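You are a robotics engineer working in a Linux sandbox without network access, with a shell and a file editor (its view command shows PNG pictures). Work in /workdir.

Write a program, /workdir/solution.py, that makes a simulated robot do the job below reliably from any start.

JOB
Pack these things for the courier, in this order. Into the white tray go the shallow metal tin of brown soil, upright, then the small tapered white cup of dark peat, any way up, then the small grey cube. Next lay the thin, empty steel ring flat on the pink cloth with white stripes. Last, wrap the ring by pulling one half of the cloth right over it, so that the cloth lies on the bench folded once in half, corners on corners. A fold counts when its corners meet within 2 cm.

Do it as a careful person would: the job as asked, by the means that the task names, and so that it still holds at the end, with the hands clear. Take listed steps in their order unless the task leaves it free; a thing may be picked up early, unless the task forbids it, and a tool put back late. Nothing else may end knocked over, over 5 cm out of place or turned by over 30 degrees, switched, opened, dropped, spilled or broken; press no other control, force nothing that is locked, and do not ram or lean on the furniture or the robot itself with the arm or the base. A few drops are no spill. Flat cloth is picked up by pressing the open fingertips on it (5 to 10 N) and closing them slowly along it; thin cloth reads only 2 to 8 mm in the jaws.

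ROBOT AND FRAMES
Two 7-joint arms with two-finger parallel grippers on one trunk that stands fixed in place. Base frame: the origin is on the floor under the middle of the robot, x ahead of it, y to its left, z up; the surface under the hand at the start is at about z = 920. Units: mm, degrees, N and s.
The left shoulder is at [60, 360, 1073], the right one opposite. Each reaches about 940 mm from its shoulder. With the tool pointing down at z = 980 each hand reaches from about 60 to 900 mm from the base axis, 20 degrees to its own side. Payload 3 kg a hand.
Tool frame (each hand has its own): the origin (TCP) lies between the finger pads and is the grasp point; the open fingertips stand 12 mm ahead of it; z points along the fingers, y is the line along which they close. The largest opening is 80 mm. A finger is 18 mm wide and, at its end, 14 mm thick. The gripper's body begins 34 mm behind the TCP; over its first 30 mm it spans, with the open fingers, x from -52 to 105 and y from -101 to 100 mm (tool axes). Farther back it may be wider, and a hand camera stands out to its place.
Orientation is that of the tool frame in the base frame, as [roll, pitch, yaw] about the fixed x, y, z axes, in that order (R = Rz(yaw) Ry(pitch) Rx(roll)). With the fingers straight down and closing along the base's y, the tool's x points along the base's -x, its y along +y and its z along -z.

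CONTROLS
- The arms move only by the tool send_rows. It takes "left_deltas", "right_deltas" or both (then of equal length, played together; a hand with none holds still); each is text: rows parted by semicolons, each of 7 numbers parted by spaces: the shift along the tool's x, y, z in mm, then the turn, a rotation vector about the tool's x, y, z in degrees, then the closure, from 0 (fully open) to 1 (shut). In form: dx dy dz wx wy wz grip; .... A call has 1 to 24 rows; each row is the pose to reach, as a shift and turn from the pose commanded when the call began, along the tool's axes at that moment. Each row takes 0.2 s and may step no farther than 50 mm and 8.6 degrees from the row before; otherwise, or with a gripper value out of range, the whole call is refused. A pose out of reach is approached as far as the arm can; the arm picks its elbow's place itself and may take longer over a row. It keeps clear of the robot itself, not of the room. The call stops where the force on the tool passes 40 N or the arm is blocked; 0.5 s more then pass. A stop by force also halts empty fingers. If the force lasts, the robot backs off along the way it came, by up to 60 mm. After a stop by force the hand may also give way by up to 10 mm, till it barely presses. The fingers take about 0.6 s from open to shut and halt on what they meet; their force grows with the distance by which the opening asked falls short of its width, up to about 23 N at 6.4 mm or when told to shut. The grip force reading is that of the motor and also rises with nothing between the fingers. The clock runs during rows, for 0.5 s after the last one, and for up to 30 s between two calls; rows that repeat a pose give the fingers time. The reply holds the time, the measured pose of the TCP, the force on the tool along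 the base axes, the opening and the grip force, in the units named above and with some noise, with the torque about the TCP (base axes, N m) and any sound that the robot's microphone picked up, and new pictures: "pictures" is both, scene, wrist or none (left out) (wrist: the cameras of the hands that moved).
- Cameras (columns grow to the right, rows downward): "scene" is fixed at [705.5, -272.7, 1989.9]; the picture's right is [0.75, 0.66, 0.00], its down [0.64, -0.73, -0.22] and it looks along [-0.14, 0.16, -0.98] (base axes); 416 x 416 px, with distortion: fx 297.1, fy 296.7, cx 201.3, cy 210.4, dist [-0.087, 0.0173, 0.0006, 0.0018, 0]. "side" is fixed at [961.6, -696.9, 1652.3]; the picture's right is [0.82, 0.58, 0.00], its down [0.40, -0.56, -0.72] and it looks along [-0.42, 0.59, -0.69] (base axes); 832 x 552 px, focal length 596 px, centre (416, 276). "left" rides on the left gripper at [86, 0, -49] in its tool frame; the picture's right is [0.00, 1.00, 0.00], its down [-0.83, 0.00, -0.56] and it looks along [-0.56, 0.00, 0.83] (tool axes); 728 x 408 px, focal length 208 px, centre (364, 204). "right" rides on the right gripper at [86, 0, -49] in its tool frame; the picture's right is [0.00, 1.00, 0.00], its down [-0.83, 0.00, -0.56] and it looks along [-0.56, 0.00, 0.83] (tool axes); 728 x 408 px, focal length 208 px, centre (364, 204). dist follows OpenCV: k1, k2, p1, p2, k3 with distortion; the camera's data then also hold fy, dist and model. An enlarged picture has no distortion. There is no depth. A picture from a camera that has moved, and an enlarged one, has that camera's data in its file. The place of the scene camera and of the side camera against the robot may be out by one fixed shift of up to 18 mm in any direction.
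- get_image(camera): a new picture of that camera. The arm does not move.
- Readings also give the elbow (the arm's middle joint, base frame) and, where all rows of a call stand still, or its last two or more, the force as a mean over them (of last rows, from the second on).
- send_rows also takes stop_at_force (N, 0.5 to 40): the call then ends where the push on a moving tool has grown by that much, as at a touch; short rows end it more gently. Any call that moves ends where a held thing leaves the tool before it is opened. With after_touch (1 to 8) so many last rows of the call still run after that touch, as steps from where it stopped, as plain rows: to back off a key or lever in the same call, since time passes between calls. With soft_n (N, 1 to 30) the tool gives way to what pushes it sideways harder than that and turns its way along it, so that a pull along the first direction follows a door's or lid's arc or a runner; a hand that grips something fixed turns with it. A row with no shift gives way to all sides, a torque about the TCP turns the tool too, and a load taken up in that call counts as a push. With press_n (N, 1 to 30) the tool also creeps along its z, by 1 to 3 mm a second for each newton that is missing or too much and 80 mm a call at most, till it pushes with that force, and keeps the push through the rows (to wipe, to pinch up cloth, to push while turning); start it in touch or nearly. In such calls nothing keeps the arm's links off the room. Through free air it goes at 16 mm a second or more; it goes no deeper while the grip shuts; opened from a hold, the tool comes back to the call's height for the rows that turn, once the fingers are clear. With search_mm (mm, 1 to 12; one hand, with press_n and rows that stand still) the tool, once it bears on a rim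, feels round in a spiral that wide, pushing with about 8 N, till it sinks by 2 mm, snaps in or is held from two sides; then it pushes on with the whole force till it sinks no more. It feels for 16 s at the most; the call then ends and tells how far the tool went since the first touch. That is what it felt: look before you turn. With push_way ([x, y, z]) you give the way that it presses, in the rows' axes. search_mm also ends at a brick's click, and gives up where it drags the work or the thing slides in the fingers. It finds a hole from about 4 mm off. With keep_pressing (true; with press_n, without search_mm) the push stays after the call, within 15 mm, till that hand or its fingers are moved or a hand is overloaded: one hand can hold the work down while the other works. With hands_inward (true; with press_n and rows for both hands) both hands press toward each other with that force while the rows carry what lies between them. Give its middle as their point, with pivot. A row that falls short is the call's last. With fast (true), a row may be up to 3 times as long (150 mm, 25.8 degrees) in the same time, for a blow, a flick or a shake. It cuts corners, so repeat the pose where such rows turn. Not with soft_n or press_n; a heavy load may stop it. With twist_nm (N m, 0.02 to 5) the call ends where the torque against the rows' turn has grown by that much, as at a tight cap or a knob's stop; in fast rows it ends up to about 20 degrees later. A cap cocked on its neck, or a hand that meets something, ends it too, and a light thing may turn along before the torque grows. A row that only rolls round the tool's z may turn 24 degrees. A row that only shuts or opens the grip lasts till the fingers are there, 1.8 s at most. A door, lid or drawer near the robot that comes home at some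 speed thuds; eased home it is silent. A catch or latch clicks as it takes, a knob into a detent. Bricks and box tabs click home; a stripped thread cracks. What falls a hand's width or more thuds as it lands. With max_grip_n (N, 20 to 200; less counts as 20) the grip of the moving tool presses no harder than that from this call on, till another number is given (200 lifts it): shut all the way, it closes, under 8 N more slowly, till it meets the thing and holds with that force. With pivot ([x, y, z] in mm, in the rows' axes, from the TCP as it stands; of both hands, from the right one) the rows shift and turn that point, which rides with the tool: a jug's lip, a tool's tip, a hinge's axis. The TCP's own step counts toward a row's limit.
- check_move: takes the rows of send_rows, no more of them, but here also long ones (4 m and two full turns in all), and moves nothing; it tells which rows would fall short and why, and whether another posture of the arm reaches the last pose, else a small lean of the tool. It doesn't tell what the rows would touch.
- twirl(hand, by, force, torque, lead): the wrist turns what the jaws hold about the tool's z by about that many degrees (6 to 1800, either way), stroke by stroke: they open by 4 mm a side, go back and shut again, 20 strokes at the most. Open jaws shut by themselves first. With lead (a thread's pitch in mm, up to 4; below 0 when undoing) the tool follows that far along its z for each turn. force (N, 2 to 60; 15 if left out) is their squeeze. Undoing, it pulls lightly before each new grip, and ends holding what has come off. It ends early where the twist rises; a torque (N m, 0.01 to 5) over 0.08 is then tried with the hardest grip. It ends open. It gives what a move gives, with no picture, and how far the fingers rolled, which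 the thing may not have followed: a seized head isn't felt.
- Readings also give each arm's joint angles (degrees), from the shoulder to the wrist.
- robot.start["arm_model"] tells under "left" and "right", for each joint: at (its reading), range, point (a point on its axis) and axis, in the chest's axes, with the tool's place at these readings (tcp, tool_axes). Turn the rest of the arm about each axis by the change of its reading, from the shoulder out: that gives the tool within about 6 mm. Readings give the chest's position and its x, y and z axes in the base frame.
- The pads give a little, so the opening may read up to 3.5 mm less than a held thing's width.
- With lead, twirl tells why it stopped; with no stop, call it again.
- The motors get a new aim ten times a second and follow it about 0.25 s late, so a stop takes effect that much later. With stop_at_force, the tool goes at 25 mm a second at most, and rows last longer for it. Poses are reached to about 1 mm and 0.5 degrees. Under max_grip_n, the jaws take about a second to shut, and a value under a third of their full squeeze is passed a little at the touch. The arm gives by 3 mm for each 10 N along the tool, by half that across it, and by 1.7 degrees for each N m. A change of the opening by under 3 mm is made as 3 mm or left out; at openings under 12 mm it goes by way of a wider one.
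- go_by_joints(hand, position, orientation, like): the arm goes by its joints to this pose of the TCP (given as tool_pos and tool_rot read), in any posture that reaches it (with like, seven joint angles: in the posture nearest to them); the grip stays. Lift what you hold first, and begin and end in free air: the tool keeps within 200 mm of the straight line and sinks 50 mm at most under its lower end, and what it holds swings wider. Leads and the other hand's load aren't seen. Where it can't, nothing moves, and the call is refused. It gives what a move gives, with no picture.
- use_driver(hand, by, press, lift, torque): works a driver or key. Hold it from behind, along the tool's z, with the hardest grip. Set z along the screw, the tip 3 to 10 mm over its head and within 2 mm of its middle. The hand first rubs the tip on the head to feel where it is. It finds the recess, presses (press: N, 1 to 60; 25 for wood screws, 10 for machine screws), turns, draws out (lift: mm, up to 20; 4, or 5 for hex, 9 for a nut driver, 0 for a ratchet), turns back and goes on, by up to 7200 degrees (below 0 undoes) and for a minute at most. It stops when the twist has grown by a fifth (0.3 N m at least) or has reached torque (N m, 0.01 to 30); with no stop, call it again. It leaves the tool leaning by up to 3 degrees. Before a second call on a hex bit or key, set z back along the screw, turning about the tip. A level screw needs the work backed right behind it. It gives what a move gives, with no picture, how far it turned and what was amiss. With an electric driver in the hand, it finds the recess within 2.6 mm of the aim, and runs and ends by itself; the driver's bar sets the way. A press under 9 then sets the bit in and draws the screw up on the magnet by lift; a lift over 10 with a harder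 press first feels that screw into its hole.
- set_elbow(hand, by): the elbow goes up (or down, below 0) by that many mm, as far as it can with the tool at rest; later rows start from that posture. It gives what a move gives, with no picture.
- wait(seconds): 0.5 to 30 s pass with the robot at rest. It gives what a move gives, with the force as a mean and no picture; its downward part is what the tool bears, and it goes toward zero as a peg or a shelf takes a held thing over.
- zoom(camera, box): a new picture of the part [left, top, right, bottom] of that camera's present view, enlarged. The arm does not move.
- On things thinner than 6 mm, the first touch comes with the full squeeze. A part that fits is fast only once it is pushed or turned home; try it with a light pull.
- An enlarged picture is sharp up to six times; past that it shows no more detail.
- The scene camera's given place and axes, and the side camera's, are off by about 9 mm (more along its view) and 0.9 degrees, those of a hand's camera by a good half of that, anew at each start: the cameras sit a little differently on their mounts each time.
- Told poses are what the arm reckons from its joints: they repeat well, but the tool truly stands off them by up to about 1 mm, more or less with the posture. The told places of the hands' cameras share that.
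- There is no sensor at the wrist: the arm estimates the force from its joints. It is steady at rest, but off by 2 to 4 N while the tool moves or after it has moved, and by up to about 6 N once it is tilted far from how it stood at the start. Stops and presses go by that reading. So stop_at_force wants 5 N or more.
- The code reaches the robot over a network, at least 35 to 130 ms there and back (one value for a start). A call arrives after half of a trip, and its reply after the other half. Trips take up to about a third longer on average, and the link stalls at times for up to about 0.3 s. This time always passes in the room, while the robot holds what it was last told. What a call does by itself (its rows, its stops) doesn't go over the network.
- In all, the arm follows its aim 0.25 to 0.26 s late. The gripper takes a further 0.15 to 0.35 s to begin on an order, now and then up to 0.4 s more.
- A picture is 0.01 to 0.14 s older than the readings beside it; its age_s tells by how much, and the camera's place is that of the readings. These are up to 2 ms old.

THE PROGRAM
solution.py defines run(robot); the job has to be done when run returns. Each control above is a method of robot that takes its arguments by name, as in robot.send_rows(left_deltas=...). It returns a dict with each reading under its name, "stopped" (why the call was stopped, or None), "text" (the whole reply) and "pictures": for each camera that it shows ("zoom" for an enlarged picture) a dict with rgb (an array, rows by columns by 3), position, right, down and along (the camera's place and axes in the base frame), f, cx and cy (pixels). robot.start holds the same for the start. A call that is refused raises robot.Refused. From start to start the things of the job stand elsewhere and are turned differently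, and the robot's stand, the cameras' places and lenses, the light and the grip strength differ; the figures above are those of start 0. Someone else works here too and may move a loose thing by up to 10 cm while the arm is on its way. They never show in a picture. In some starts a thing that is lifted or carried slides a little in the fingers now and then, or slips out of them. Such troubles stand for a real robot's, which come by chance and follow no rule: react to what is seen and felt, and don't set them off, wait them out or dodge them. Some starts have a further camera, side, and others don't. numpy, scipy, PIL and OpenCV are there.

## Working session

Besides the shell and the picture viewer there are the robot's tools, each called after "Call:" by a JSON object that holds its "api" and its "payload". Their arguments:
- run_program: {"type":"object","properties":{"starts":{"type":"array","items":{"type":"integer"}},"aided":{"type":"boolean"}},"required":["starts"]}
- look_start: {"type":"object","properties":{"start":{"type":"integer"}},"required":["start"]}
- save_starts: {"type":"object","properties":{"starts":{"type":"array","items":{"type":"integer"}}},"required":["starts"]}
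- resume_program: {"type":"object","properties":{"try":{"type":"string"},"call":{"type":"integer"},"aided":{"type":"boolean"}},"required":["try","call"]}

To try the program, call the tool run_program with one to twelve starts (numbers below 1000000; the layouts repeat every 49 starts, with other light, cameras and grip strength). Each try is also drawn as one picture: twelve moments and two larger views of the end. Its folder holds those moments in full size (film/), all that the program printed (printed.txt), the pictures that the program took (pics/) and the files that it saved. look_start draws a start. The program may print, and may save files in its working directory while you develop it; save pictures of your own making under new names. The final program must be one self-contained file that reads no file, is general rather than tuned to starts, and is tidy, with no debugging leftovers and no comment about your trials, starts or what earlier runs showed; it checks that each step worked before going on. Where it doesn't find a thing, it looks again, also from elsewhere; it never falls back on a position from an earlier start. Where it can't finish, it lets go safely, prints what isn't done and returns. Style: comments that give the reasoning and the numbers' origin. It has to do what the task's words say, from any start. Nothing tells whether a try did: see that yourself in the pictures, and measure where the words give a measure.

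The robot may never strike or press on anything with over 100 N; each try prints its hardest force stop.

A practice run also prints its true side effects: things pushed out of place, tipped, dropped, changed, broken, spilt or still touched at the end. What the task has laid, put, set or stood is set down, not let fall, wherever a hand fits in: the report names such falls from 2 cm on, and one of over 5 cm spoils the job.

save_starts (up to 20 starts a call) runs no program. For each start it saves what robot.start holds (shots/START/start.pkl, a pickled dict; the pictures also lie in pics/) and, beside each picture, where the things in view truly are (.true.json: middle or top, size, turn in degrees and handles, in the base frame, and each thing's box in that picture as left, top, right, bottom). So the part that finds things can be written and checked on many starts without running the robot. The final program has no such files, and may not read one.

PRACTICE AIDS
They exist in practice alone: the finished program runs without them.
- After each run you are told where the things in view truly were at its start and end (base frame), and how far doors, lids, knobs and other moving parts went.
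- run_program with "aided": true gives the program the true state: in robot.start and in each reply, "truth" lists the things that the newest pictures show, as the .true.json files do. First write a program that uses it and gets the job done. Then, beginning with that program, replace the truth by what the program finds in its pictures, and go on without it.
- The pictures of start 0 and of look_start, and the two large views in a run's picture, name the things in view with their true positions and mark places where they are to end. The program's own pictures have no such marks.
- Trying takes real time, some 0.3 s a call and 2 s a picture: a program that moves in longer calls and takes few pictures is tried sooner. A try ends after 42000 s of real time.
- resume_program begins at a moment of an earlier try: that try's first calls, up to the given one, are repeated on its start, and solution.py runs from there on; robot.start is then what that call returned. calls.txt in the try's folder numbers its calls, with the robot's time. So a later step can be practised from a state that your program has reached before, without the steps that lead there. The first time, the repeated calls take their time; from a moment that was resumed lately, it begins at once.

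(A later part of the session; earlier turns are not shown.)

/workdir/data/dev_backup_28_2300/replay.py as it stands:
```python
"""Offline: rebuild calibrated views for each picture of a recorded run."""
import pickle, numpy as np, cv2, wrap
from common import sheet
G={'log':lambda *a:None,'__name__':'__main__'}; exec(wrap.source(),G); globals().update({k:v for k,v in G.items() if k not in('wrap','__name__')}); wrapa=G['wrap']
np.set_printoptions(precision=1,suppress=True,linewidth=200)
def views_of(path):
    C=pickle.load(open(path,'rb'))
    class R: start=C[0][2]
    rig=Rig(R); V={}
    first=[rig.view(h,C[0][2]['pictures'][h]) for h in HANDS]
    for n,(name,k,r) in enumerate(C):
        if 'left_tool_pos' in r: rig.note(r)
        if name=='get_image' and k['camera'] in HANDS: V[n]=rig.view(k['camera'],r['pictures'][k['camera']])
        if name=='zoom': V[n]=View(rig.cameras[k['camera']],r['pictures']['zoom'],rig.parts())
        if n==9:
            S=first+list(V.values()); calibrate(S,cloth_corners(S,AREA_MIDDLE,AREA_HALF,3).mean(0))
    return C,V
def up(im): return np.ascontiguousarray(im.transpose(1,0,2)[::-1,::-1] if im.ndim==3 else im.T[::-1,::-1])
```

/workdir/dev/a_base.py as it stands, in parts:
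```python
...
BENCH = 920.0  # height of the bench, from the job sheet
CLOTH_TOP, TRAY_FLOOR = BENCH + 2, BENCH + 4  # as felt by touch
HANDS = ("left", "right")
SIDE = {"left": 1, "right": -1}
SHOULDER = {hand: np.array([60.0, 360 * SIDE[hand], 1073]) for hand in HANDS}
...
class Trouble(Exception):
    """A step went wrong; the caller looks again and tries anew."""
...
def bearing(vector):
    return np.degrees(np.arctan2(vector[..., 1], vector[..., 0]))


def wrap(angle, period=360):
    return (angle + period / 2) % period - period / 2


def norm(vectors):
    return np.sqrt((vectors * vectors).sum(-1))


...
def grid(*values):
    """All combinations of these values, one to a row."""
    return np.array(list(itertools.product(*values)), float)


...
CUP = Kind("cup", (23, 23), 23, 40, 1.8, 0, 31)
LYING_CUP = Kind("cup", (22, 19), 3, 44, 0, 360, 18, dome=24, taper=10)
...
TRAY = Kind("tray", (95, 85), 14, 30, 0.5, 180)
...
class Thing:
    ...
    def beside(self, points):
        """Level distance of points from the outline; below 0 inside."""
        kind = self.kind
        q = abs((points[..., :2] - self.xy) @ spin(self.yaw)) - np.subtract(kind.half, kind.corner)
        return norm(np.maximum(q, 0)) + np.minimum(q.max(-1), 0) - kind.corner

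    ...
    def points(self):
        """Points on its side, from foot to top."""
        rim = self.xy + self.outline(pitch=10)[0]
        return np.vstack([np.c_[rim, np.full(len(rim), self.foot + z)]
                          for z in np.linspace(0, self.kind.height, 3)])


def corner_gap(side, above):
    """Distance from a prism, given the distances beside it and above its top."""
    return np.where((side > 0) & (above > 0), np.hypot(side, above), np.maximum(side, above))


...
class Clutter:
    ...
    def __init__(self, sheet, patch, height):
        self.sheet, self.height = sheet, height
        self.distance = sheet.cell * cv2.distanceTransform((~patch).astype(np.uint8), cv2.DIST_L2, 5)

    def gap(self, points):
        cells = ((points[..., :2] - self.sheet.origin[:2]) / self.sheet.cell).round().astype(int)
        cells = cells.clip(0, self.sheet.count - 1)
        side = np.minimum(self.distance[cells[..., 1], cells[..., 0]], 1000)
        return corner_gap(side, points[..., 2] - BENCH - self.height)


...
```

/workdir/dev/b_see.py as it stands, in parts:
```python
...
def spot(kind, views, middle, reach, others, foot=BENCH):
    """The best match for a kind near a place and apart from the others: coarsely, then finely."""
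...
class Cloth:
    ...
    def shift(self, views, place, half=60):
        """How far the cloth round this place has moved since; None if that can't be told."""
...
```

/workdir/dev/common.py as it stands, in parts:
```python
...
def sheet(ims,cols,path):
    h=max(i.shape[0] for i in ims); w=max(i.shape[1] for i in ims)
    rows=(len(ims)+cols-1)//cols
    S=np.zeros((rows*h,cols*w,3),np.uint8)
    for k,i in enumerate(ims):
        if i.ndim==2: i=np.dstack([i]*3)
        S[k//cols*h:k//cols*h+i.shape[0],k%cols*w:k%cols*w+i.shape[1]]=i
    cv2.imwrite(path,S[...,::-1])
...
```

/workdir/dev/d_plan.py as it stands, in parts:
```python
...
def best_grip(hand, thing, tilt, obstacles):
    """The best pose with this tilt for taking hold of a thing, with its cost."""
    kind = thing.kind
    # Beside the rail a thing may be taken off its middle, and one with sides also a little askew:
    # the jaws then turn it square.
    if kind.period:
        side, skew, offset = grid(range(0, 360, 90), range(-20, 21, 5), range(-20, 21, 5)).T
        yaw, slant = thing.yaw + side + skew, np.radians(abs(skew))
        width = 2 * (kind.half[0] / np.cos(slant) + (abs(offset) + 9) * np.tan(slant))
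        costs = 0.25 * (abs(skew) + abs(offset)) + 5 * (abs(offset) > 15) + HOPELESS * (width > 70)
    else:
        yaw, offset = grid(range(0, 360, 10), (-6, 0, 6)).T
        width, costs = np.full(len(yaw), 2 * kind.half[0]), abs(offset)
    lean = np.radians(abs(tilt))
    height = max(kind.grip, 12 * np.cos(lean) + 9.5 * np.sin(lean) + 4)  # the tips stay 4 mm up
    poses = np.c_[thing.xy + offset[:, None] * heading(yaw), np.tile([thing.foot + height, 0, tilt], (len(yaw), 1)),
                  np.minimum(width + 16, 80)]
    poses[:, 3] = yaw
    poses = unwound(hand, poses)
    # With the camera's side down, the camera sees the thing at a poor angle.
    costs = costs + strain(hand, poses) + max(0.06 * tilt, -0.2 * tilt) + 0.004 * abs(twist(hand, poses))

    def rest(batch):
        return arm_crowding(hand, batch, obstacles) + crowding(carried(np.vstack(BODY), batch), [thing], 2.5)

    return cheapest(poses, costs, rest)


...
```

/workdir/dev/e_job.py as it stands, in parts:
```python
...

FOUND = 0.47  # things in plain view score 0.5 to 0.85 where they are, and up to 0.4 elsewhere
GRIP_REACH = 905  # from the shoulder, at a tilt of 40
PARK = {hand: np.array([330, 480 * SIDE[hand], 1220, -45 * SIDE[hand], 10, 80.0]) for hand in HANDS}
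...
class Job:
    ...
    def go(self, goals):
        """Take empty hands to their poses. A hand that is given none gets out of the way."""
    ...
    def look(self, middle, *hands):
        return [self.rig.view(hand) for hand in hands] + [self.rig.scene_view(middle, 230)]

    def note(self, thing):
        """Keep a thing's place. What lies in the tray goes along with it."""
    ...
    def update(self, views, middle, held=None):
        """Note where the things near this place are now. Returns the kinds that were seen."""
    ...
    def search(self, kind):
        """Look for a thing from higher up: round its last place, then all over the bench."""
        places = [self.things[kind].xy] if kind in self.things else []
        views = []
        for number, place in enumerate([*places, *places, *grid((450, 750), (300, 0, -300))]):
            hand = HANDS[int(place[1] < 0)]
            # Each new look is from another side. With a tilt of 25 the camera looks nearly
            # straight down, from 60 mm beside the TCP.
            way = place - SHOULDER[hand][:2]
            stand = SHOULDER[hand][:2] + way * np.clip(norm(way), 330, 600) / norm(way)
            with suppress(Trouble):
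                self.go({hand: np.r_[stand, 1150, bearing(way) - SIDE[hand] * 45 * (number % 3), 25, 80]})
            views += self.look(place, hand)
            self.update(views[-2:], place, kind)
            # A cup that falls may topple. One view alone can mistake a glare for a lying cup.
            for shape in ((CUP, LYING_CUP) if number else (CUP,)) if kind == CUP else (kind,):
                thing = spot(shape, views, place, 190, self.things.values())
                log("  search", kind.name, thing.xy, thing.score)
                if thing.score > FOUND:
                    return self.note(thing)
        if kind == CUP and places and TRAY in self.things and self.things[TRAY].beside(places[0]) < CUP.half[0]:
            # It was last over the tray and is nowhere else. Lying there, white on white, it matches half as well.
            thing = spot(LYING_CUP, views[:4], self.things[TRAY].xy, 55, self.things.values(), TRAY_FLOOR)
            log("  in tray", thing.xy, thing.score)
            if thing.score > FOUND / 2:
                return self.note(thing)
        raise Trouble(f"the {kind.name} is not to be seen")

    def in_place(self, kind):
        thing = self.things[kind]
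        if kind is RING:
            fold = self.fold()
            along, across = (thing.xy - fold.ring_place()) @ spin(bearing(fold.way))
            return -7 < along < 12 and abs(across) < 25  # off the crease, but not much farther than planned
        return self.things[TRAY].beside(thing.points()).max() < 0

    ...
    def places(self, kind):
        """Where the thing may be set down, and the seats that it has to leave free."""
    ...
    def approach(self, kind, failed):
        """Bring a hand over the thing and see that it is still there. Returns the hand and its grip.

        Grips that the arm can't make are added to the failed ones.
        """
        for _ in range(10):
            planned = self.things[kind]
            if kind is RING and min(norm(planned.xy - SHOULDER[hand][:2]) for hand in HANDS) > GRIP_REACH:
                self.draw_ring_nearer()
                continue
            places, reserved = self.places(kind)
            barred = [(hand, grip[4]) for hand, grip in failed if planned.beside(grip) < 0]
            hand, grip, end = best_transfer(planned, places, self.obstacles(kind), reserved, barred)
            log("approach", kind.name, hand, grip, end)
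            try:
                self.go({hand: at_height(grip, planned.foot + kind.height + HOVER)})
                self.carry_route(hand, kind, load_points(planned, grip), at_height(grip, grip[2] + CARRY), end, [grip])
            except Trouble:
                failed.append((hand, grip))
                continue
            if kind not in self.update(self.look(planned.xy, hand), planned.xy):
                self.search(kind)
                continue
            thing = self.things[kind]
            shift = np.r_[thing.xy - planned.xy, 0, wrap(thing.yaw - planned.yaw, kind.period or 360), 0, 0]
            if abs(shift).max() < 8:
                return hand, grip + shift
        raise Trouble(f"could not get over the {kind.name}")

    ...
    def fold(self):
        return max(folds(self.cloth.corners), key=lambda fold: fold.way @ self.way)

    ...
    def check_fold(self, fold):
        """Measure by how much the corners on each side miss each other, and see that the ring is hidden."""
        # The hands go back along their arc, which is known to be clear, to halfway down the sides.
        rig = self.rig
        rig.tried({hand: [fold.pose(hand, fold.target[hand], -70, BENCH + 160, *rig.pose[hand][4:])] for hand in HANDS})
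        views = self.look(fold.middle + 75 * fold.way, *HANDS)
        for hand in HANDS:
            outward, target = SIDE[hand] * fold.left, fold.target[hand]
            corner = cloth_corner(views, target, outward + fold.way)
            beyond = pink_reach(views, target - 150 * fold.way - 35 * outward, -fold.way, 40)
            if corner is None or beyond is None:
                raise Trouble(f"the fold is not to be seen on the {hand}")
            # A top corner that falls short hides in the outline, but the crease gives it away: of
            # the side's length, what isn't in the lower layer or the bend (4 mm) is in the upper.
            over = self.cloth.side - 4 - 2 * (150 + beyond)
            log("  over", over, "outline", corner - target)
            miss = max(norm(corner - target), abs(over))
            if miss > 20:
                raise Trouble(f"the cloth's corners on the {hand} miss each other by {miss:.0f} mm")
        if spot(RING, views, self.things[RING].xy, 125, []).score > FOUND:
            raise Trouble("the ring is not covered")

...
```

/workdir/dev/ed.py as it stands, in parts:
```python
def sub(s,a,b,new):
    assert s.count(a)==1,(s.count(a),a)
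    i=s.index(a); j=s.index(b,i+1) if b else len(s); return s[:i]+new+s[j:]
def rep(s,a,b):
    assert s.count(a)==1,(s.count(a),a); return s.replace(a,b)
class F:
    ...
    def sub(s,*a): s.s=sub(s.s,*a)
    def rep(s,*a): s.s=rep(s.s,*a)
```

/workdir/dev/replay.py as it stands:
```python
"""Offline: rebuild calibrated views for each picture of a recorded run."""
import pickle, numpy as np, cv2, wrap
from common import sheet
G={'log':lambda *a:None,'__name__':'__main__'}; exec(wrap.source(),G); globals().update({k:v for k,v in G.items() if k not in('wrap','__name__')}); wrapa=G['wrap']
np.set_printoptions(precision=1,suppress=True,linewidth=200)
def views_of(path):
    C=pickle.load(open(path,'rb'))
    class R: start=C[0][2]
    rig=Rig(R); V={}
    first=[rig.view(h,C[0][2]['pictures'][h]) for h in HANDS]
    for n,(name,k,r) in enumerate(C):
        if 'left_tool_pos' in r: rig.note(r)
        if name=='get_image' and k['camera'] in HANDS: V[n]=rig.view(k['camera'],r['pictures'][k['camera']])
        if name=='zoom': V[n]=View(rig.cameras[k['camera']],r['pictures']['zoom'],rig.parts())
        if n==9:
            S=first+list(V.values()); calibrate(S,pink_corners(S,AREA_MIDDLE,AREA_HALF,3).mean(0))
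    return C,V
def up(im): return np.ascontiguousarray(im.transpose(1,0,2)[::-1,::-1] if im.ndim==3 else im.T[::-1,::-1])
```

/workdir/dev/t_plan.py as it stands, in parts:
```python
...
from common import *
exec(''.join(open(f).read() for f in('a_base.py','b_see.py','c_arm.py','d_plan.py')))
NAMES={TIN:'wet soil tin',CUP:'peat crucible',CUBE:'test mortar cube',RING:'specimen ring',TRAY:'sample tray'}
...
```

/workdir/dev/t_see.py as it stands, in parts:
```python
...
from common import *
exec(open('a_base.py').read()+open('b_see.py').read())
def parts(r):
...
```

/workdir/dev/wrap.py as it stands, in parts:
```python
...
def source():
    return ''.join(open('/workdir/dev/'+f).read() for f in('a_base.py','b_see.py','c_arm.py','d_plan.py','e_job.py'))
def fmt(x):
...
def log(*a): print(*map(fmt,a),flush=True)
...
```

```bash
cd /workdir/dev; ls ../runs | tail -40; python rep.py 023 | grep -E '==|TRUE|over'; python rep.py 021 | grep -E '==|TRUE|over'; python rep.py 020 | grep -E '==|TRUE'; cat t_lie.py t_re.py
```

```text
017_start148
017_start197
017_start295
017_start50
017_start99
018_start114
018_start246
018_start76
018_start83
018_start88
018_start98
019_start0
019_start1
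019_start49
019_start50
020_start101
020_start11
020_start137
020_start21
020_start27
020_start35
020_start4
020_start58
020_start64
020_start72
020_start73
020_start87
021_start72
022_start103
022_start156
022_start2
022_start211
022_start269
022_start52
023_start13
023_start19
023_start2
023_start5
023_start52
023_start6
== 13 (layout 13) done 6 calls 47 ['wall 1131.80 cpu 9.26']
      over 14.74 outline [-4.9 -7.3]
      over 3.24 outline [-0.9 -0.2]
    TRUE MISS [(([-6.,  5., -3.]), (8.4)), (([ 4., -6., -9.]), (11.5))]
== 19 (layout 19) done 5 calls 87 ['wall 1968.88 cpu 21.21']
      over 7.79 outline [-31.2   7.8]
    Not done: the fold over the ring. Reason: the cloth's corners on the left miss each other by 32 mm.
    TRUE MISS [(([ 30., -50.,   0.]), (58.3)), (([ 68., -40., -25.]), (82.8))]
== 2 (layout 2) done 6 calls 127 ['wall 1550.09 cpu 37.71']
      over 15.40 outline [0.1 0.8]
      over 3.04 outline [-7.1  2.4]
== 5 (layout 5) done 6 calls 198 ['wall 1980.83 cpu 71.59']
      over -2.87 outline [-0.9 -2.2]
      over 2.98 outline [-2.3  3.7]
== 52 (layout 3) done 6 calls 127 ['wall 1443.51 cpu 35.59']
      over 1.64 outline [ 5.6 -6. ]
      over -8.04 outline [-1.1  0.2]
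== 6 (layout 6) done 5 calls 107 ['wall 2134.51 cpu 13.06']
    Not done: the fold over the ring. Reason: the fold is not to be seen on the left.
    TRUE MISS [(([73., 71.,  8.]), (102.1)), (([ 54., 115.,   2.]), (127.1))]
== 72 (layout 23) done 6 calls 108 ['wall 561.30 cpu 21.24']
      over 3.22 outline [ -1.1 -18.4]
      over -1.72 outline [-3.4  2.8]
    TRUE MISS [(([-1.,  9., -4.]), (9.9)), (([ 2., -2., -8.]), (8.5))]
== 101 (layout 3) done 6 calls 101 ['wall 1072.89 cpu 18.57']
    TRUE MISS [(([ 4., -7.,  3.]), (8.6)), (([-6.,  8.,  4.]), (10.8))]
== 11 (layout 11) done 6 calls 127 ['wall 1469.55 cpu 27.44']
    TRUE MISS [(([ 4., -1.,  4.]), (5.7)), (([  2., -13.,  -3.]), (13.5))]
== 137 (layout 39) done 6 calls 98 ['wall 1248.89 cpu 19.86']
    TRUE MISS [(([-9.,  4., -4.]), (10.6)), (([ 3., -5., -8.]), (9.9))]
== 21 (layout 21) done 6 calls 108 ['wall 1332.58 cpu 23.52']
    TRUE MISS [(([-11.,   5.,  -4.]), (12.7)), (([ 1., -5., -7.]), (8.7))]
== 27 (layout 27) done 6 calls 102 ['wall 1186.55 cpu 23.38']
    TRUE MISS [(([-13.,   6.,  -4.]), (14.9)), (([-1., -6., -8.]), (10.0))]
== 35 (layout 35) done 6 calls 98 ['wall 1153.61 cpu 20.23']
    TRUE MISS [(([ 1., 11., -3.]), (11.4)), (([ -6.,   1., -12.]), (13.5))]
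== 4 (layout 4) done 6 calls 97 ['wall 1207.02 cpu 20.19']
    TRUE MISS [(([ 9.,  6., 15.]), (18.5)), (([  1., -14.,  -7.]), (15.7))]
== 58 (layout 9) done 6 calls 112 ['wall 1243.95 cpu 23.66']
    TRUE MISS [(([-15.,   7., -11.]), (19.9)), (([ -3.,  -5., -13.]), (14.2))]
== 64 (layout 15) done 5 calls 105 ['wall 1161.89 cpu 20.91']
    TRUE MISS [(([ 2., -1., 10.]), (10.2)), (([-2., 12.,  5.]), (13.2))]
== 72 (layout 23) done 4 calls 67 ['wall 531.39 cpu 18.27']
    TRUE MISS [(([  2., 302.,   0.]), (302.0)), (([  -2., -303.,    0.]), (303.0))]
== 73 (layout 24) done 6 calls 96 ['wall 1113.21 cpu 19.47']
    TRUE MISS [(([-11.,   7.,  -5.]), (14.0)), (([-1., -5., -9.]), (10.3))]
== 87 (layout 38) done 6 calls 99 ['wall 1207.22 cpu 21.68']
    TRUE MISS [(([6., 0., 6.]), (8.5)), (([  1., -12.,  -3.]), (12.4))]
from replay import *
CASES=[(52,49,'peat crucible'),(103,49,'peat crucible'),(211,49,'peat crucible'),(269,49,'peat crucible'),(269,29,'wet soil tin'),(269,69,'test mortar cube'),(211,29,'wet soil tin')]
def case(s,n,name):
    C,V=views_of(f'/workdir/data/runs/022_{s}.pkl'); T=[t for t in C[n][2]['truth'] if t['name']==name][0]
    return [V[i] for i in (n-5,n-4,n-1,n)],T
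if __name__=='__main__':
    cols=[]
    for c in CASES:
        V,T=case(*c); sh=Sheet(T['centre'],55,T['centre'][2],0.65)
        cols.append(np.vstack([up(np.where(m[...,None],im,im//3)) for im,m in (v.plan(sh) for v in V[:1]+V[2:])]))
    sheet(cols,7,'/workdir/view/a.png')
"""Offline: run the present code on the recorded replies of a run till it diverges. python t_re.py 020 21 [pattern]"""
import sys,wrap,re,numpy as np,io,contextlib,traceback
np.set_printoptions(precision=1,suppress=True,linewidth=200)
class No:
    class Refused(Exception): pass
    def __getattr__(s,n): raise EOFError
def rerun(run,s):
    G={'log':wrap.log,'__name__':'__main__','VARIANT':0}; exec(compile(wrap.source(),'sol','exec'),G); f=io.StringIO()
    with contextlib.redirect_stdout(f):
        try: G['run'](wrap.Rec(No(),(f'/workdir/data/runs/{run}_{s}.pkl',10**6)))
        except (AssertionError,EOFError) as e: print('END',repr(e))
        except Exception: traceback.print_exc(file=f)
    open(f'/tmp/re_{run}_{s}.txt','w').write(f.getvalue()); return f.getvalue()
if __name__=='__main__':
    from multiprocessing import Pool
    for s,t in zip(sys.argv[2:],Pool(4).starmap(rerun,[(sys.argv[1],s) for s in sys.argv[2:]])):
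        print(s,'done',t.count('Done:'),[l[:100] for l in t.split('\n') if l.startswith(('END','Not done','Trying')) or 'Error' in l],[l[7:12] for l in t.split('\n') if l.startswith('  over')])
```

```bash
cd /workdir/runs; grep -nE 'search|in tray|TRUTH peat|Trying|approach cup|width ' 023_start2/log.txt | cut -c1-150 | head -50; echo; grep -nE 'search|in tray|TRUTH peat|Trying|approach cup|width |update cup' 023_start5/log.txt | cut -c1-170 | head -70
```

```text
4:      TRUTH peat crucible [445. 141. 940.] yaw -140.0 tilt 0
30:width 59.60
51:approach cup left [445.3 140.4 951.  -20.    0.   62. ] [632.9 200.1 955.  -20.    0.   56. ]
61:width 44.40
63:      TRUTH peat crucible [444. 142. 984.] yaw -140.0 tilt 0
65:      TRUTH peat crucible [556. 117. 985.] yaw -140.0 tilt 0
67:      TRUTH peat crucible [557.  57. 939.] yaw -163.0 tilt 80
70:Trying again: injected drop.
79:  search cup [559.  107.7] 0.26
85:  search cup [560.  109.5] 0.22
86:  search cup [557.4  55.5] 0.45
92:  search cup [385.4 413.3] 0.23
93:  search cup [323.6 377.5] 0.26
97:  search cup [ 430.  -189.8] 0.19
98:  search cup [557.8  60.3] 0.37
101:  search cup [ 275.3 -402.3] 0.23
102:  search cup [ 301. -456.] 0.18
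107:  search cup [775.3 209.4] 0.17
108:  search cup [757.9 480.4] 0.32
113:  search cup [726.2  55.3] 0.18
114:  search cup [557.5  59.5] 0.41
117:  search cup [ 726.4 -119.2] 0.16
118:  search cup [ 782.5 -238.3] 0.09
119:  in tray [551.  280.3] 0.25
131:width 50.20
163:width 64.00
191:      TRUTH peat crucible [568.  56. 939.] yaw -161.0 tilt 80
201:      TRUTH peat crucible [530.  68. 939.] yaw -24.0 tilt 80

4:      TRUTH peat crucible [359.  47. 940.] yaw 7.0 tilt 0
28:  update cup [358.9  47.6] 0.00 0.70 [1.3 2.6]
31:width 58.80
52:approach cup left [358.9  47.6 951.  -50.    0.   62. ] [577.5 255.8 955.  -65.    0.   56. ]
58:  update cup [356.7  47.4] 0.00 0.73 [-2.2 -0.2]
61:width 44.40
63:      TRUTH peat crucible [358.  46. 986.] yaw 8.0 tilt 1
65:      TRUTH peat crucible [504. 224. 985.] yaw 8.0 tilt 1
67:      TRUTH peat crucible [451. 181. 938.] yaw -54.0 tilt 79
70:Trying again: injected drop.
79:  search cup [332.5 181.4] 0.39
85:  search cup [396.5 362.9] 0.23
86:  search cup [450.7 181.6] 0.70
87:approach cup left [450.7 181.6 938.  -37.2  10.   66.4] [575.4 255.  942.  -67.2  10.   54. ]
95:  update cup [453.8 181.5] 48.88 0.50 [ 3.1 -0.1]
96:approach cup left [453.8 181.5 938.  -31.1   0.   63.9] [574.3 255.2 942.  -61.1   0.   54. ]
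104:  update cup [453.7 184.5] 143.49 0.44 [-0.1  3. ]
108:      TRUTH peat crucible [452. 185. 938.] yaw -51.0 tilt 79
109:width 49.80
110:Trying again: the jaws read 50 mm, which is not the cup.
118:  search cup [299.5 153.9] 0.48
119:approach cup left [299.5 153.9 951.  -60.    0.   62. ] [572.3 255.7 955.  -60.    0.   56. ]
124:  update cup [334.1 221.6] 0.00 0.28 [34.6 67.8]
128:  search cup [306.6 225.1] 0.28
132:  search cup [402.1 326.6] 0.24
133:  search cup [451.3 186. ] 0.59
134:approach cup left [451.3 186.  938.  -32.2  10.   69.4] [580.3 256.1 942.  -77.2  10.   54. ]
141:  update cup [454.6 184.8] 50.46 0.49 [ 3.3 -1.2]
142:approach cup left [454.6 184.8 938.  -24.5  10.   66.4] [579.6 256.5 942.  -69.5  10.   54. ]
149:  update cup [454.5 185.6] 50.46 0.53 [-0.1  0.8]
152:      TRUTH peat crucible [452. 189. 938.] yaw -47.0 tilt 79
153:width 50.70
154:Trying again: the jaws read 51 mm, which is not the cup.
162:  search cup [300.2 157.3] 0.47
168:  search cup [299.8 157.3] 0.30
169:  search cup [453.  189.9] 0.68
170:approach cup left [448.9 192.7 938.5 -34.3  20.   65.6] [579.3 261.8 942.5 -79.3  20.   54. ]
177:  update cup [453.8 189.3] 55.19 0.54 [ 0.8 -0.6]
178:approach cup left [ 453.8  189.3  938.5 -199.8   20.    66.4] [580.1 256.9 942.5 -79.8  20.   54. ]
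186:  update cup [453.8 186.1] 44.15 0.54 [ 0.  -3.2]
187:approach cup left [449.8 189.  938.5 -35.8  20.   65.6] [580.7 260.3 942.5 -80.8  20.   54. ]
194:  update cup [453.6 189.4] 55.19 0.55 [-0.2  3.3]
195:approach cup left [ 445.1  177.1  938.5 -124.8   20.    60. ] [578.4 242.7 942.5 -64.8  20.   54. ]
202:  update cup [452.6 188.2] 44.15 0.57 [-1.  -1.2]
203:approach cup left [448.6 191.1 938.5 -35.8  20.   65.6] [580.3 262.  942.5 -80.8  20.   54. ]
210:  update cup [454. 189.] 55.19 0.55 [1.4 0.8]
211:approach cup left [454.  189.  938.5 -24.8  20.   63.9] [572.  256.1 942.5 -69.8  20.   54. ]
218:  update cup [454.2 191.1] 52.04 0.52 [0.2 2.1]
221:      TRUTH peat crucible [453. 192. 941.] yaw -27.0 tilt 85
222:width 41.10
224:      TRUTH peat crucible [453. 192. 985.] yaw -28.0 tilt 85
228:      TRUTH peat crucible [580. 258. 985.] yaw -73.0 tilt 85
234:      TRUTH peat crucible [580. 259. 945.] yaw -73.0 tilt 85
237:      TRUTH peat crucible [579. 264. 942.] yaw -74.0 tilt 79
243:  update cup [581.5 263.6] 22.08 0.49 [1.7 7.7]
252:  update cup [533.4 154.9] 189.22 0.31 [ -45.9 -109.6]
255:width 50.10
266:  update cup [681.1 157.6] 354.79 0.28 [ 101.9 -106.8]
278:  update cup [573.6 262.7] 12.61 0.33 [-9.   0.2]
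294:width 63.60
```

```bash
cd /workdir/dev; cat replay.py; cat common.py; ls ../data/runs
```

```text
"""Offline: rebuild calibrated views for each picture of a recorded run."""
import pickle, numpy as np, cv2, wrap
from common import sheet
G={'log':lambda *a:None,'__name__':'__main__'}; exec(wrap.source(),G); globals().update({k:v for k,v in G.items() if k not in('wrap','__name__')}); wrapa=G['wrap']
np.set_printoptions(precision=1,suppress=True,linewidth=200)
def views_of(path):
    C=pickle.load(open(path,'rb'))
    class R: start=C[0][2]
    rig=Rig(R); V={}
    first=[rig.view(h,C[0][2]['pictures'][h]) for h in HANDS]
    for n,(name,k,r) in enumerate(C):
        if 'left_tool_pos' in r: rig.note(r)
        if name=='get_image' and k['camera'] in HANDS: V[n]=rig.view(k['camera'],r['pictures'][k['camera']])
        if name=='zoom': V[n]=View(rig.cameras[k['camera']],r['pictures']['zoom'],rig.parts())
        if n==9:
            S=first+list(V.values()); calibrate(S,pink_corners(S,AREA_MIDDLE,AREA_HALF,3).mean(0))
    return C,V
def up(im): return np.ascontiguousarray(im.transpose(1,0,2)[::-1,::-1] if im.ndim==3 else im.T[::-1,::-1])
import pickle, json, glob, numpy as np, cv2, os
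def load(s):
    d=pickle.load(open(f'/workdir/shots/{s}/start.pkl','rb'))
    T={}
    for f in glob.glob(f'/workdir/shots/{s}/pics/*.true.json'):
        for t in json.load(open(f))['things']:
            T[t['name']]=t
    return d,T
def starts():
    return sorted(int(x) for x in os.listdir('/workdir/shots'))
def sheet(ims,cols,path):
    h=max(i.shape[0] for i in ims); w=max(i.shape[1] for i in ims)
    rows=(len(ims)+cols-1)//cols
    S=np.zeros((rows*h,cols*w,3),np.uint8)
    for k,i in enumerate(ims):
        if i.ndim==2: i=np.dstack([i]*3)
        S[k//cols*h:k//cols*h+i.shape[0],k%cols*w:k%cols*w+i.shape[1]]=i
    cv2.imwrite(path,S[...,::-1])
def pic(path):
    p=json.load(open(path[:-4]+'.json'))
    for k in ('position','right','down','along','dist'):
        if k in p: p[k]=np.array(p[k],float)
    p['rgb']=cv2.imread(path)[...,::-1].copy()
    return p
008_1.pkl
012_0.pkl
012_23.pkl
012_34.pkl
013_0.pkl
013_12.pkl
013_16.pkl
013_34.pkl
018_114.pkl
018_246.pkl
018_76.pkl
018_83.pkl
018_88.pkl
018_98.pkl
020_101.pkl
020_11.pkl
020_137.pkl
020_21.pkl
020_27.pkl
020_35.pkl
020_4.pkl
020_58.pkl
020_64.pkl
020_72.pkl
020_73.pkl
020_87.pkl
021_72.pkl
022_103.pkl
022_156.pkl
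022_2.pkl
022_211.pkl
022_269.pkl
022_52.pkl
023_13.pkl
023_19.pkl
023_6.pkl
```

```bash
cd /workdir/dev; cat ed.py; python - <<'EOF'
from ed import F
with F('a_base.py') as f:
    f.rep('''        self.distance = sheet.cell * cv2.distanceTransform((~patch).astype(np.uint8), cv2.DIST_L2, 5)
''','''        cells = cv2.distanceTransform((~patch).astype(np.uint8), cv2.DIST_L2, 5)
        self.distance = sheet.cell * np.minimum(cells, sheet.count)  # it is endless if the patch is empty
''')
    f.rep('''        side = np.minimum(self.distance[cells[..., 1], cells[..., 0]], 1000)
        return corner_gap(side, points[..., 2] - BENCH - self.height)''','''        return corner_gap(self.distance[cells[..., 1], cells[..., 0]], points[..., 2] - BENCH - self.height)''')
with F('d_plan.py') as f:
    f.rep('''    # the jaws then turn it square.
    if kind.period:
        side, skew, offset = grid(range(0, 360, 90), range(-20, 21, 5), range(-20, 21, 5)).T
''','''    # the jaws then turn it square. A lying cup is taken across its axis, so that it can't roll off.
    if kind.period:
        sides = range(0, 360, 180 if kind.taper else 90)
        side, skew, offset = grid(sides, range(-20, 21, 5), range(-20, 21, 5)).T
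''')
with F('e_job.py') as f:
    f.sub('''        views = []
        for number, place in enumerate([*places''','''    def in_place(self, kind):''','''        views, doubtful = [], []
        for number, place in enumerate([*places, *places, *grid((450, 750), (300, 0, -300))]):
            hand = HANDS[int(place[1] < 0)]
            # Each new look is from another side. With a tilt of 25 the camera looks nearly
            # straight down, from 60 mm beside the TCP.
            way = place - SHOULDER[hand][:2]
            stand = SHOULDER[hand][:2] + way * np.clip(norm(way), 330, 600) / norm(way)
            with suppress(Trouble):
                self.go({hand: np.r_[stand, 1150, bearing(way) - SIDE[hand] * 45 * (number % 3), 25, 80]})
            views += self.look(place, hand)
            self.update(views[-2:], place, kind)
            for shape in (CUP, LYING_CUP) if kind == CUP else (kind,):  # a cup that falls may topple
                thing = spot(shape, views, place, 190, self.things.values())
                log("  search", kind.name, shape.taper, thing.xy, thing.score)
                # Seen from one side only, a glare can pass for a thing.
                if thing.score > (FOUND if number else SURE):
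                    return self.note(thing)
                doubtful += [thing] if number else []
        # A lying cup shows little of its white outline on the cloth, and less still in the tray.
        thing = max(doubtful, key=lambda thing: thing.score)
        if thing.score > 0.75 * FOUND:
            return self.note(thing)
        if kind == CUP and places and TRAY in self.things and self.things[TRAY].beside(places[0]) < CUP.half[0]:
            thing = spot(LYING_CUP, views[:4], self.things[TRAY].xy, 55, self.things.values(), TRAY_FLOOR)
            log("  in tray", thing.xy, thing.score)
            if thing.score > 0.5 * FOUND:
                print("The cup fell at the tray, is nowhere else, and shows faintly in it.")
                return self.note(thing)
        raise Trouble(f"the {kind.name} is not to be seen")

''')
    f.rep('''FOUND = 0.47  # things in plain view score 0.5 to 0.85 where they are, and up to 0.4 elsewhere
''','''FOUND, SURE = 0.47, 0.55  # things in plain view score 0.5 to 0.85 where they are, and up to 0.4 elsewhere
''')
    f.rep('''            if abs(shift).max() < 8:
''','''            # The plan leaves room for small shifts. A lying cup's yaw is known only to 10 degrees.
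            if thing.kind is planned.kind and norm(shift[:2]) < 8 and abs(shift[3]) < 8 + thing.kind.taper:
''')
EOF
grep -n "def search" -A42 e_job.py | tail -12
```

```text
def sub(s,a,b,new):
    assert s.count(a)==1,(s.count(a),a)
    i=s.index(a); j=s.index(b,i+1) if b else len(s); return s[:i]+new+s[j:]
def rep(s,a,b):
    assert s.count(a)==1,(s.count(a),a); return s.replace(a,b)
class F:
    def __init__(s,n): s.n='/workdir/dev/'+n; s.s=open(s.n).read()
    def __enter__(s): return s
    def __exit__(s,t,*a):
        if t is None: open(s.n,'w').write(s.s)
    def sub(s,*a): s.s=sub(s.s,*a)
    def rep(s,*a): s.s=rep(s.s,*a)
154-        raise Trouble(f"the {kind.name} is not to be seen")
155-
156-    def in_place(self, kind):
157-        thing = self.things[kind]
158-        if kind is RING:
159-            fold = self.fold()
160-            along, across = (thing.xy - fold.ring_place()) @ spin(bearing(fold.way))
161-            return -7 < along < 12 and abs(across) < 25  # off the crease, but not much farther than planned
162-        return self.things[TRAY].beside(thing.points()).max() < 0
163-
164-    # ---- moving things
165-
```

```bash
cd /workdir/dev; python - <<'EOF'
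from ed import F
with F('e_job.py') as f:
    f.rep('if thing.kind is planned.kind and norm(shift[:2])','if norm(shift[:2])')
EOF
python wrap.py; cat > ../solution.py <<'EOF'
import sys; sys.path.insert(0,'/workdir/dev'); import wrap
def run(robot): wrap.go(robot, replay=('/workdir/data/runs/020_72.pkl', 66))
EOF
python t_re.py 020 72; tail -8 /tmp/re_020_72.txt | cut -c1-200
```

```text
frozen
72 done 4 ["END AssertionError((67, 'check_move', 'send_rows'))"] []
    #61 check every row is in reach
approach ring right [871.6 -11.5 939.3 190.   40.   80. ] [ 514.5 -117.1  940.3  190.    40.    74. ]
    #62 check every row is in reach
    #63 t87.7 rows 22 l [ 331.2  481.  1222.4] F[ 0.  0. -1.] w80.1 g0 r [871.1 -10.8 985.1] F[-1.  0. -1.] w80.1 g0 
      TRUTH specimen ring [933.   4. 930.] yaw -142.0 tilt 0
    #64 check every row is in reach
  update ring [933.4   3.7] 0.00 0.84 [61.8 15.2]
END AssertionError((67, 'check_move', 'send_rows'))
```

Call:
{"api": "resume_program", "payload": {"try": "020_start72", "call": 66, "aided": true}}

```text
start 72: the program ran to its end; ended at 177 s after 45 calls; force stops 0; side effects: none; picture: runs/024_start72/film.png
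truly, at the start (base frame, mm): wet soil tin middle [418.0, 194.0, 934.0], turned -175.0 degrees; sample tray middle [612.0, 180.0, 935.0], turned -90.0 degrees; peat crucible middle [413.0, 81.0, 940.0], turned -48.0 degrees; test mortar cube middle [385.0, 302.0, 945.0], turned -71.0 degrees; specimen ring middle [875.0, -11.0, 930.0], turned -142.0 degrees; dish cloth middle [561.0, -121.0, 921.0], its own corners [[405.0, 37.0, 921.0], [403.0, -265.0, 921.0], [707.0, -274.0, 921.0], [709.0, 29.0, 921.0]], 100% lying open; island right side top [650.0, -50.0, 920.0], turned -90.0 degrees; rubber bung middle [772.0, 240.0, 934.0], turned -90.0 degrees; rubber stamp middle [980.0, -120.0, 959.0], turned 0.0 degrees
truly, at the end (base frame, mm): wet soil tin middle [577.0, 168.0, 938.0], turned -145.0 degrees; sample tray middle [612.0, 180.0, 935.0], turned -90.0 degrees; peat crucible middle [644.0, 154.0, 944.0], turned -18.0 degrees; test mortar cube middle [623.0, 227.0, 949.0], turned -176.0 degrees; specimen ring middle [524.0, -119.0, 931.0], turned -149.0 degrees; dish cloth middle [491.0, -121.0, 925.0], its own corners [[418.0, 37.0, 921.0], [415.0, -266.0, 921.0], [413.0, -263.0, 929.0], [422.0, 29.0, 924.0]], 50% lying open; island right side top [650.0, -50.0, 920.0], turned -90.0 degrees; rubber bung middle [772.0, 240.0, 934.0], turned -90.0 degrees
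truly, parts that move: core cabinet left drawer slides from 0 (shut) to 360 (open) mm: 0 at the start, 0 to 0 on the way, 0 at the end; core cabinet right drawer slides from 0 (shut) to 360 (open) mm: 0 at the start, 0 to 0 on the way, 0 at the end
ok Done: finding the things.
 Done: the tin into the tray.
 Done: the cup into the tray.
 Done: the cube into the tray.
 Done: the ring onto the cloth.
 Not done: the fold over the ring. Reason: the cloth's corners on the left miss each other by 20 mm.
```

```bash
cd /workdir/runs/024_start72; sed -n '/=== LIVE/,$p' log.txt | cut -c1-190 | grep -v 'check every' | tail -60
```

```text
=== LIVE
    #68 t118.0 rows 6 r [917.   -3.7 977.1] F[ 2. -0. -1.] w0.0 g34 
    #69 t120.2 rows 8 r [917.   -3.4 947.2] F[-0. -3. -0.] w0.0 g34 
    #70 t123.2 rows 7 r [861.2 -26.6 948. ] F[ 3. -2.  2.] w0.0 g34 
      TRUTH specimen ring [881. -20. 930.] yaw -144.0 tilt 0
    #71 t124.8 rows 5 r [860.9 -26.7 994.2] F[ 0. -3. -2.] w0.0 g34 
  update ring [880.  -21.1] 0.00 0.53 [-53.5 -24.8]
approach ring right [880.  -21.1 939.3 190.   40.   80. ] [ 514.5 -117.1  940.3  190.    40.    74. ]
    #75 t127.1 rows 6 r [880.7 -20.6 984.7] F[ 1. -1. -1.] w79.8 g0 
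  update ring [879.7 -19.6] 0.00 0.84 [-0.3  1.5]
    #79 t130.3 rows 11 r [879.6 -19.5 939.1] F[ 0.  0. -1.] w79.8 g0 
    #80 t131.6 rows 1 r [879.7 -19.7 939.3] F[ 1.  0. -2.] w60.3 g2 
width 60.30
    #81 t133.4 rows 6 r [879.5 -19.9 984.6] F[ 1. -1. -2.] w59.0 g17 
      TRUTH specimen ring [881. -20. 975.] yaw -148.0 tilt 0
put [ 514.5 -117.1  940.3  190.    40.    74. ]
    #83 t137.4 rows 16 r [ 514.5 -117.   983.8] F[ 0. -2. -1.] w59.0 g17 
      TRUTH specimen ring [ 516. -117.  975.] yaw -148.0 tilt 0
  cloth shift [ 556.5 -117.9] 0.95 [0.5 0. ] [3 0]
    #86 t140.6 rows 10 r [ 514.7 -117.6  940.2] F[ 1. -3. -0.] w59.0 g18 stopped in row 10 (right hand): the force on the tool changed by as mu
      TRUTH specimen ring [ 516. -118.  931.] yaw -148.0 tilt 0
short 0.90
    #87 t141.9 rows 1 r [ 514.7 -117.6  940.2] F[ 2. -3. -1.] w74.1 g0 
    #88 t143.5 rows 5 r [ 513.8 -117.8  995.2] F[ 0. -3. -2.] w74.1 g0 
  update ring [ 514.6 -118.2] 0.00 0.60 [ 0.1 -1.1]
Done: the ring onto the cloth.
    #92 t148.1 rows 17 l [ 691.7   -0.9 1009.2] F[-0.  1. -0.] w27.6 g0 r [ 689.4 -242.3 1009.3] F[-1.  0. -2.] w28.1 g0 
  update ring [ 515.6 -117.9] 0.00 0.51 [1.  0.3]
  cloth shift [ 556.5 -117.9] 0.94 [0. 0.] [4 0]
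insets {'left': np.float64(17.07557950428297), 'right': np.float64(16.10342977534202)}
fold {'left': (array([692.1,  -0.8, 934. , -91.1,   0. ,  28. ]), array([443.5,   3.9, 947. , -91.1,   0. ,  28. ])), 'right': (array([ 690. , -241.8,  934. ,   88.9,    0. ,   28. ]), array
    #96 t149.9 rows 4 l [692.4  -0.7 938.5] F[0. 1. 1.] w27.6 g0 r [ 690.5 -241.7  938.4] F[-2.  0. -2.] w28.1 g0 
    #97 t151.5 rows 5 l [692.6  -0.9 934.3] F[-1.  2.  7.] w27.6 g0 r [ 690.3 -241.9  933.4] F[-3.  1.  7.] w28.1 g0 
    #98 t160.9 rows 9 l [692.6  -1.1 934.3] F[-1.  0.  8.] w1.8 g44 r [ 690.5 -241.8  933.4] F[-1.  1.  7.] w1.8 g44 
      TRUTH specimen ring [ 527. -119.  931.] yaw -148.0 tilt 0
      TRUTH dish cloth [ 419.   37.  921.  416. -266.  921.  704. -270.  921.  703.   27.  921.]
widths [1.8, 1.8]
    #99 t164.1 rows 9 l [ 569.2    1.5 1041.2] F[-1.  0. -1.] w1.8 g44 r [ 563.7 -239.4 1041.1] F[-2.  0. -2.] w1.8 g44 
      TRUTH dish cloth [ 418.   37.  921.  416. -266.  921.  574. -269. 1023.  578.   30. 1022.]
widths [1.8, 1.8]
  cloth shift [407.4  35.6] 0.97 [13.9 -0.8] [4 2]
  cloth shift [ 403.5 -264. ] 0.96 [13.5 -0.5] [3 1]
    #103 t166.8 rows 9 l [457.    2.9 947.1] F[ 1. -1. -1.] w1.8 g44 r [ 450.1 -238.4  947.1] F[ 0.  0. -1.] w1.8 g44 
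      TRUTH specimen ring [ 524. -119.  931.] yaw -149.0 tilt 0
      TRUTH dish cloth [ 418.   37.  921.  416. -266.  921.  460. -268.  929.  466.   31.  927.]
widths [1.8, 1.8]
    #104 t170.2 rows 5 l [456.1   3.2 947.2] F[ 0.  2. -0.] w39.8 g0 r [ 450.2 -238.3  947. ] F[-0. -0. -0.] w39.8 g0 
      TRUTH dish cloth [ 418.   37.  921.  416. -266.  921.  432. -265.  941.  440.   28.  941.]
    #105 t172.2 rows 7 l [410.2   3.6 940. ] F[ 1. -0.  1.] w39.8 g0 r [ 403.  -237.3  940.2] F[-0.  1. -0.] w39.8 g0 
      TRUTH dish cloth [ 418.   37.  921.  416. -266.  921.  412. -263.  927.  422.   28.  926.]
    #106 t173.6 rows 4 l [410.5   3.2 934.9] F[ 1. -0.  8.] w39.8 g0 r [ 403.2 -236.7  934.7] F[-2. -1.  9.] w39.8 g0 
    #107 t175.2 rows 5 l [410.3   4.3 996. ] F[ 0.  0. -1.] w39.8 g0 r [ 402.5 -238.4  996.9] F[-1.  1. -3.] w39.8 g0 
    #108 t176.6 rows 4 l [ 490.7    3.9 1079.9] F[ 0.  0. -0.] w39.8 g0 r [ 488.5 -235.4 1079.1] F[-3.  1. -3.] w39.8 g0 
  over 3.29 outline [ -1.1 -20.4]
Not done: the fold over the ring. Reason: the cloth's corners on the left miss each other by 20 mm.
wall 702.89 cpu 30.45
```

View /workdir/runs/024_start72/film.png

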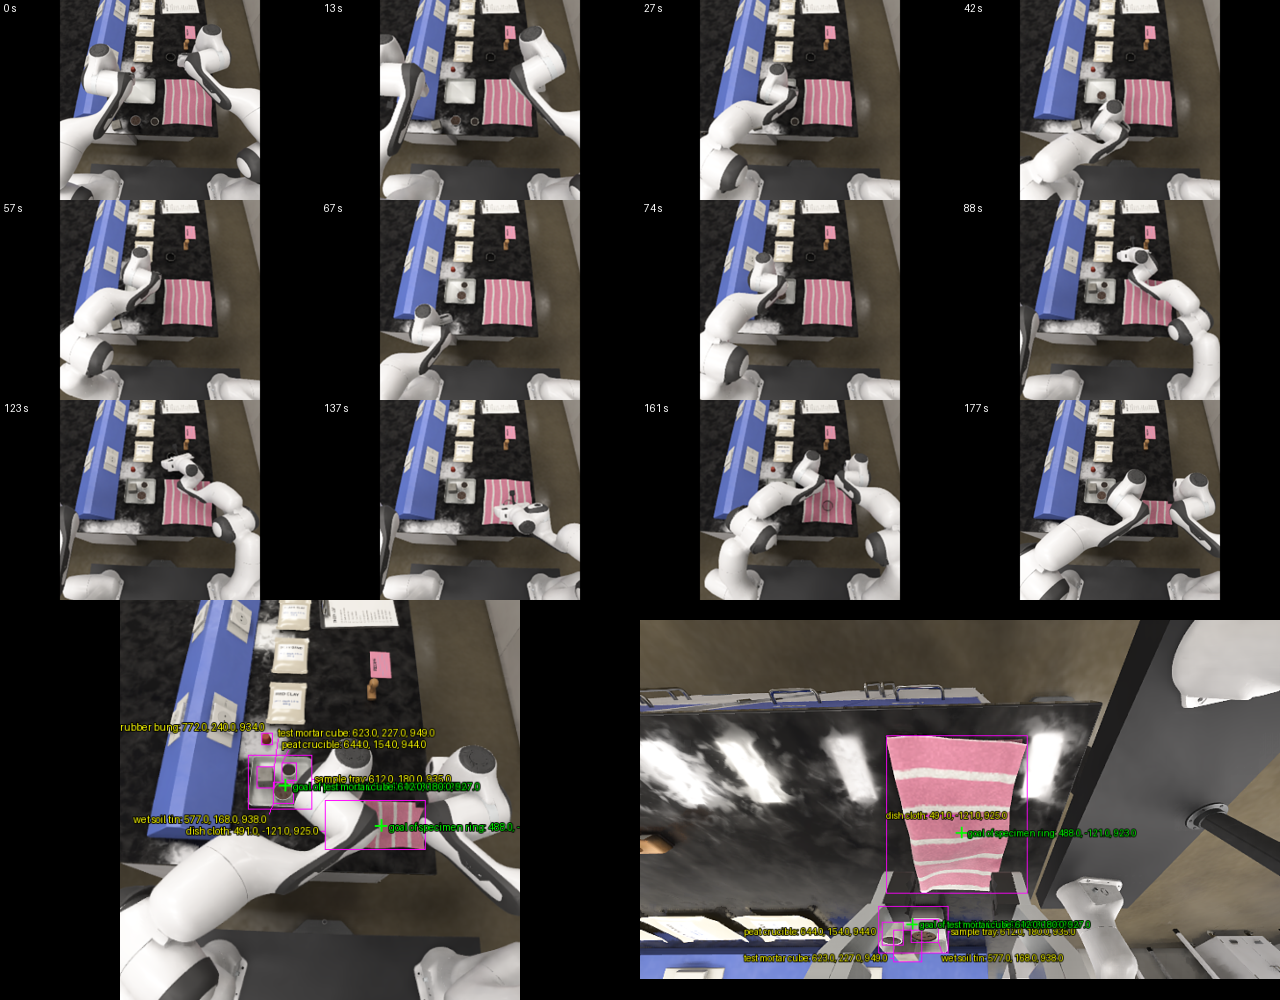

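```bash
cd /workdir/dev; python - <<'EOF'
from ed import F
with F('e_job.py') as f:
    f.sub('''            # A top corner that falls short hides''','''            if miss > 20:''','''            # The outline shows only a top corner that sticks out. One that falls short is given away by
            # the crease: of the side's length, what isn't in the lower layer or the bend (4 mm) is on top.
            out = np.maximum([(corner - target) @ fold.way, (corner - target) @ outward], 0)
            over = self.cloth.side - 4 - 2 * (150 + beyond)
            log("  over", over, "outline", corner - target)
            miss = max(norm(out), abs(over))
''')
EOF
python wrap.py; cat > ../solution.py <<'EOF'
import sys; sys.path.insert(0,'/workdir/dev'); import wrap
def run(robot): wrap.go(robot)
EOF
```

```text
frozen
```

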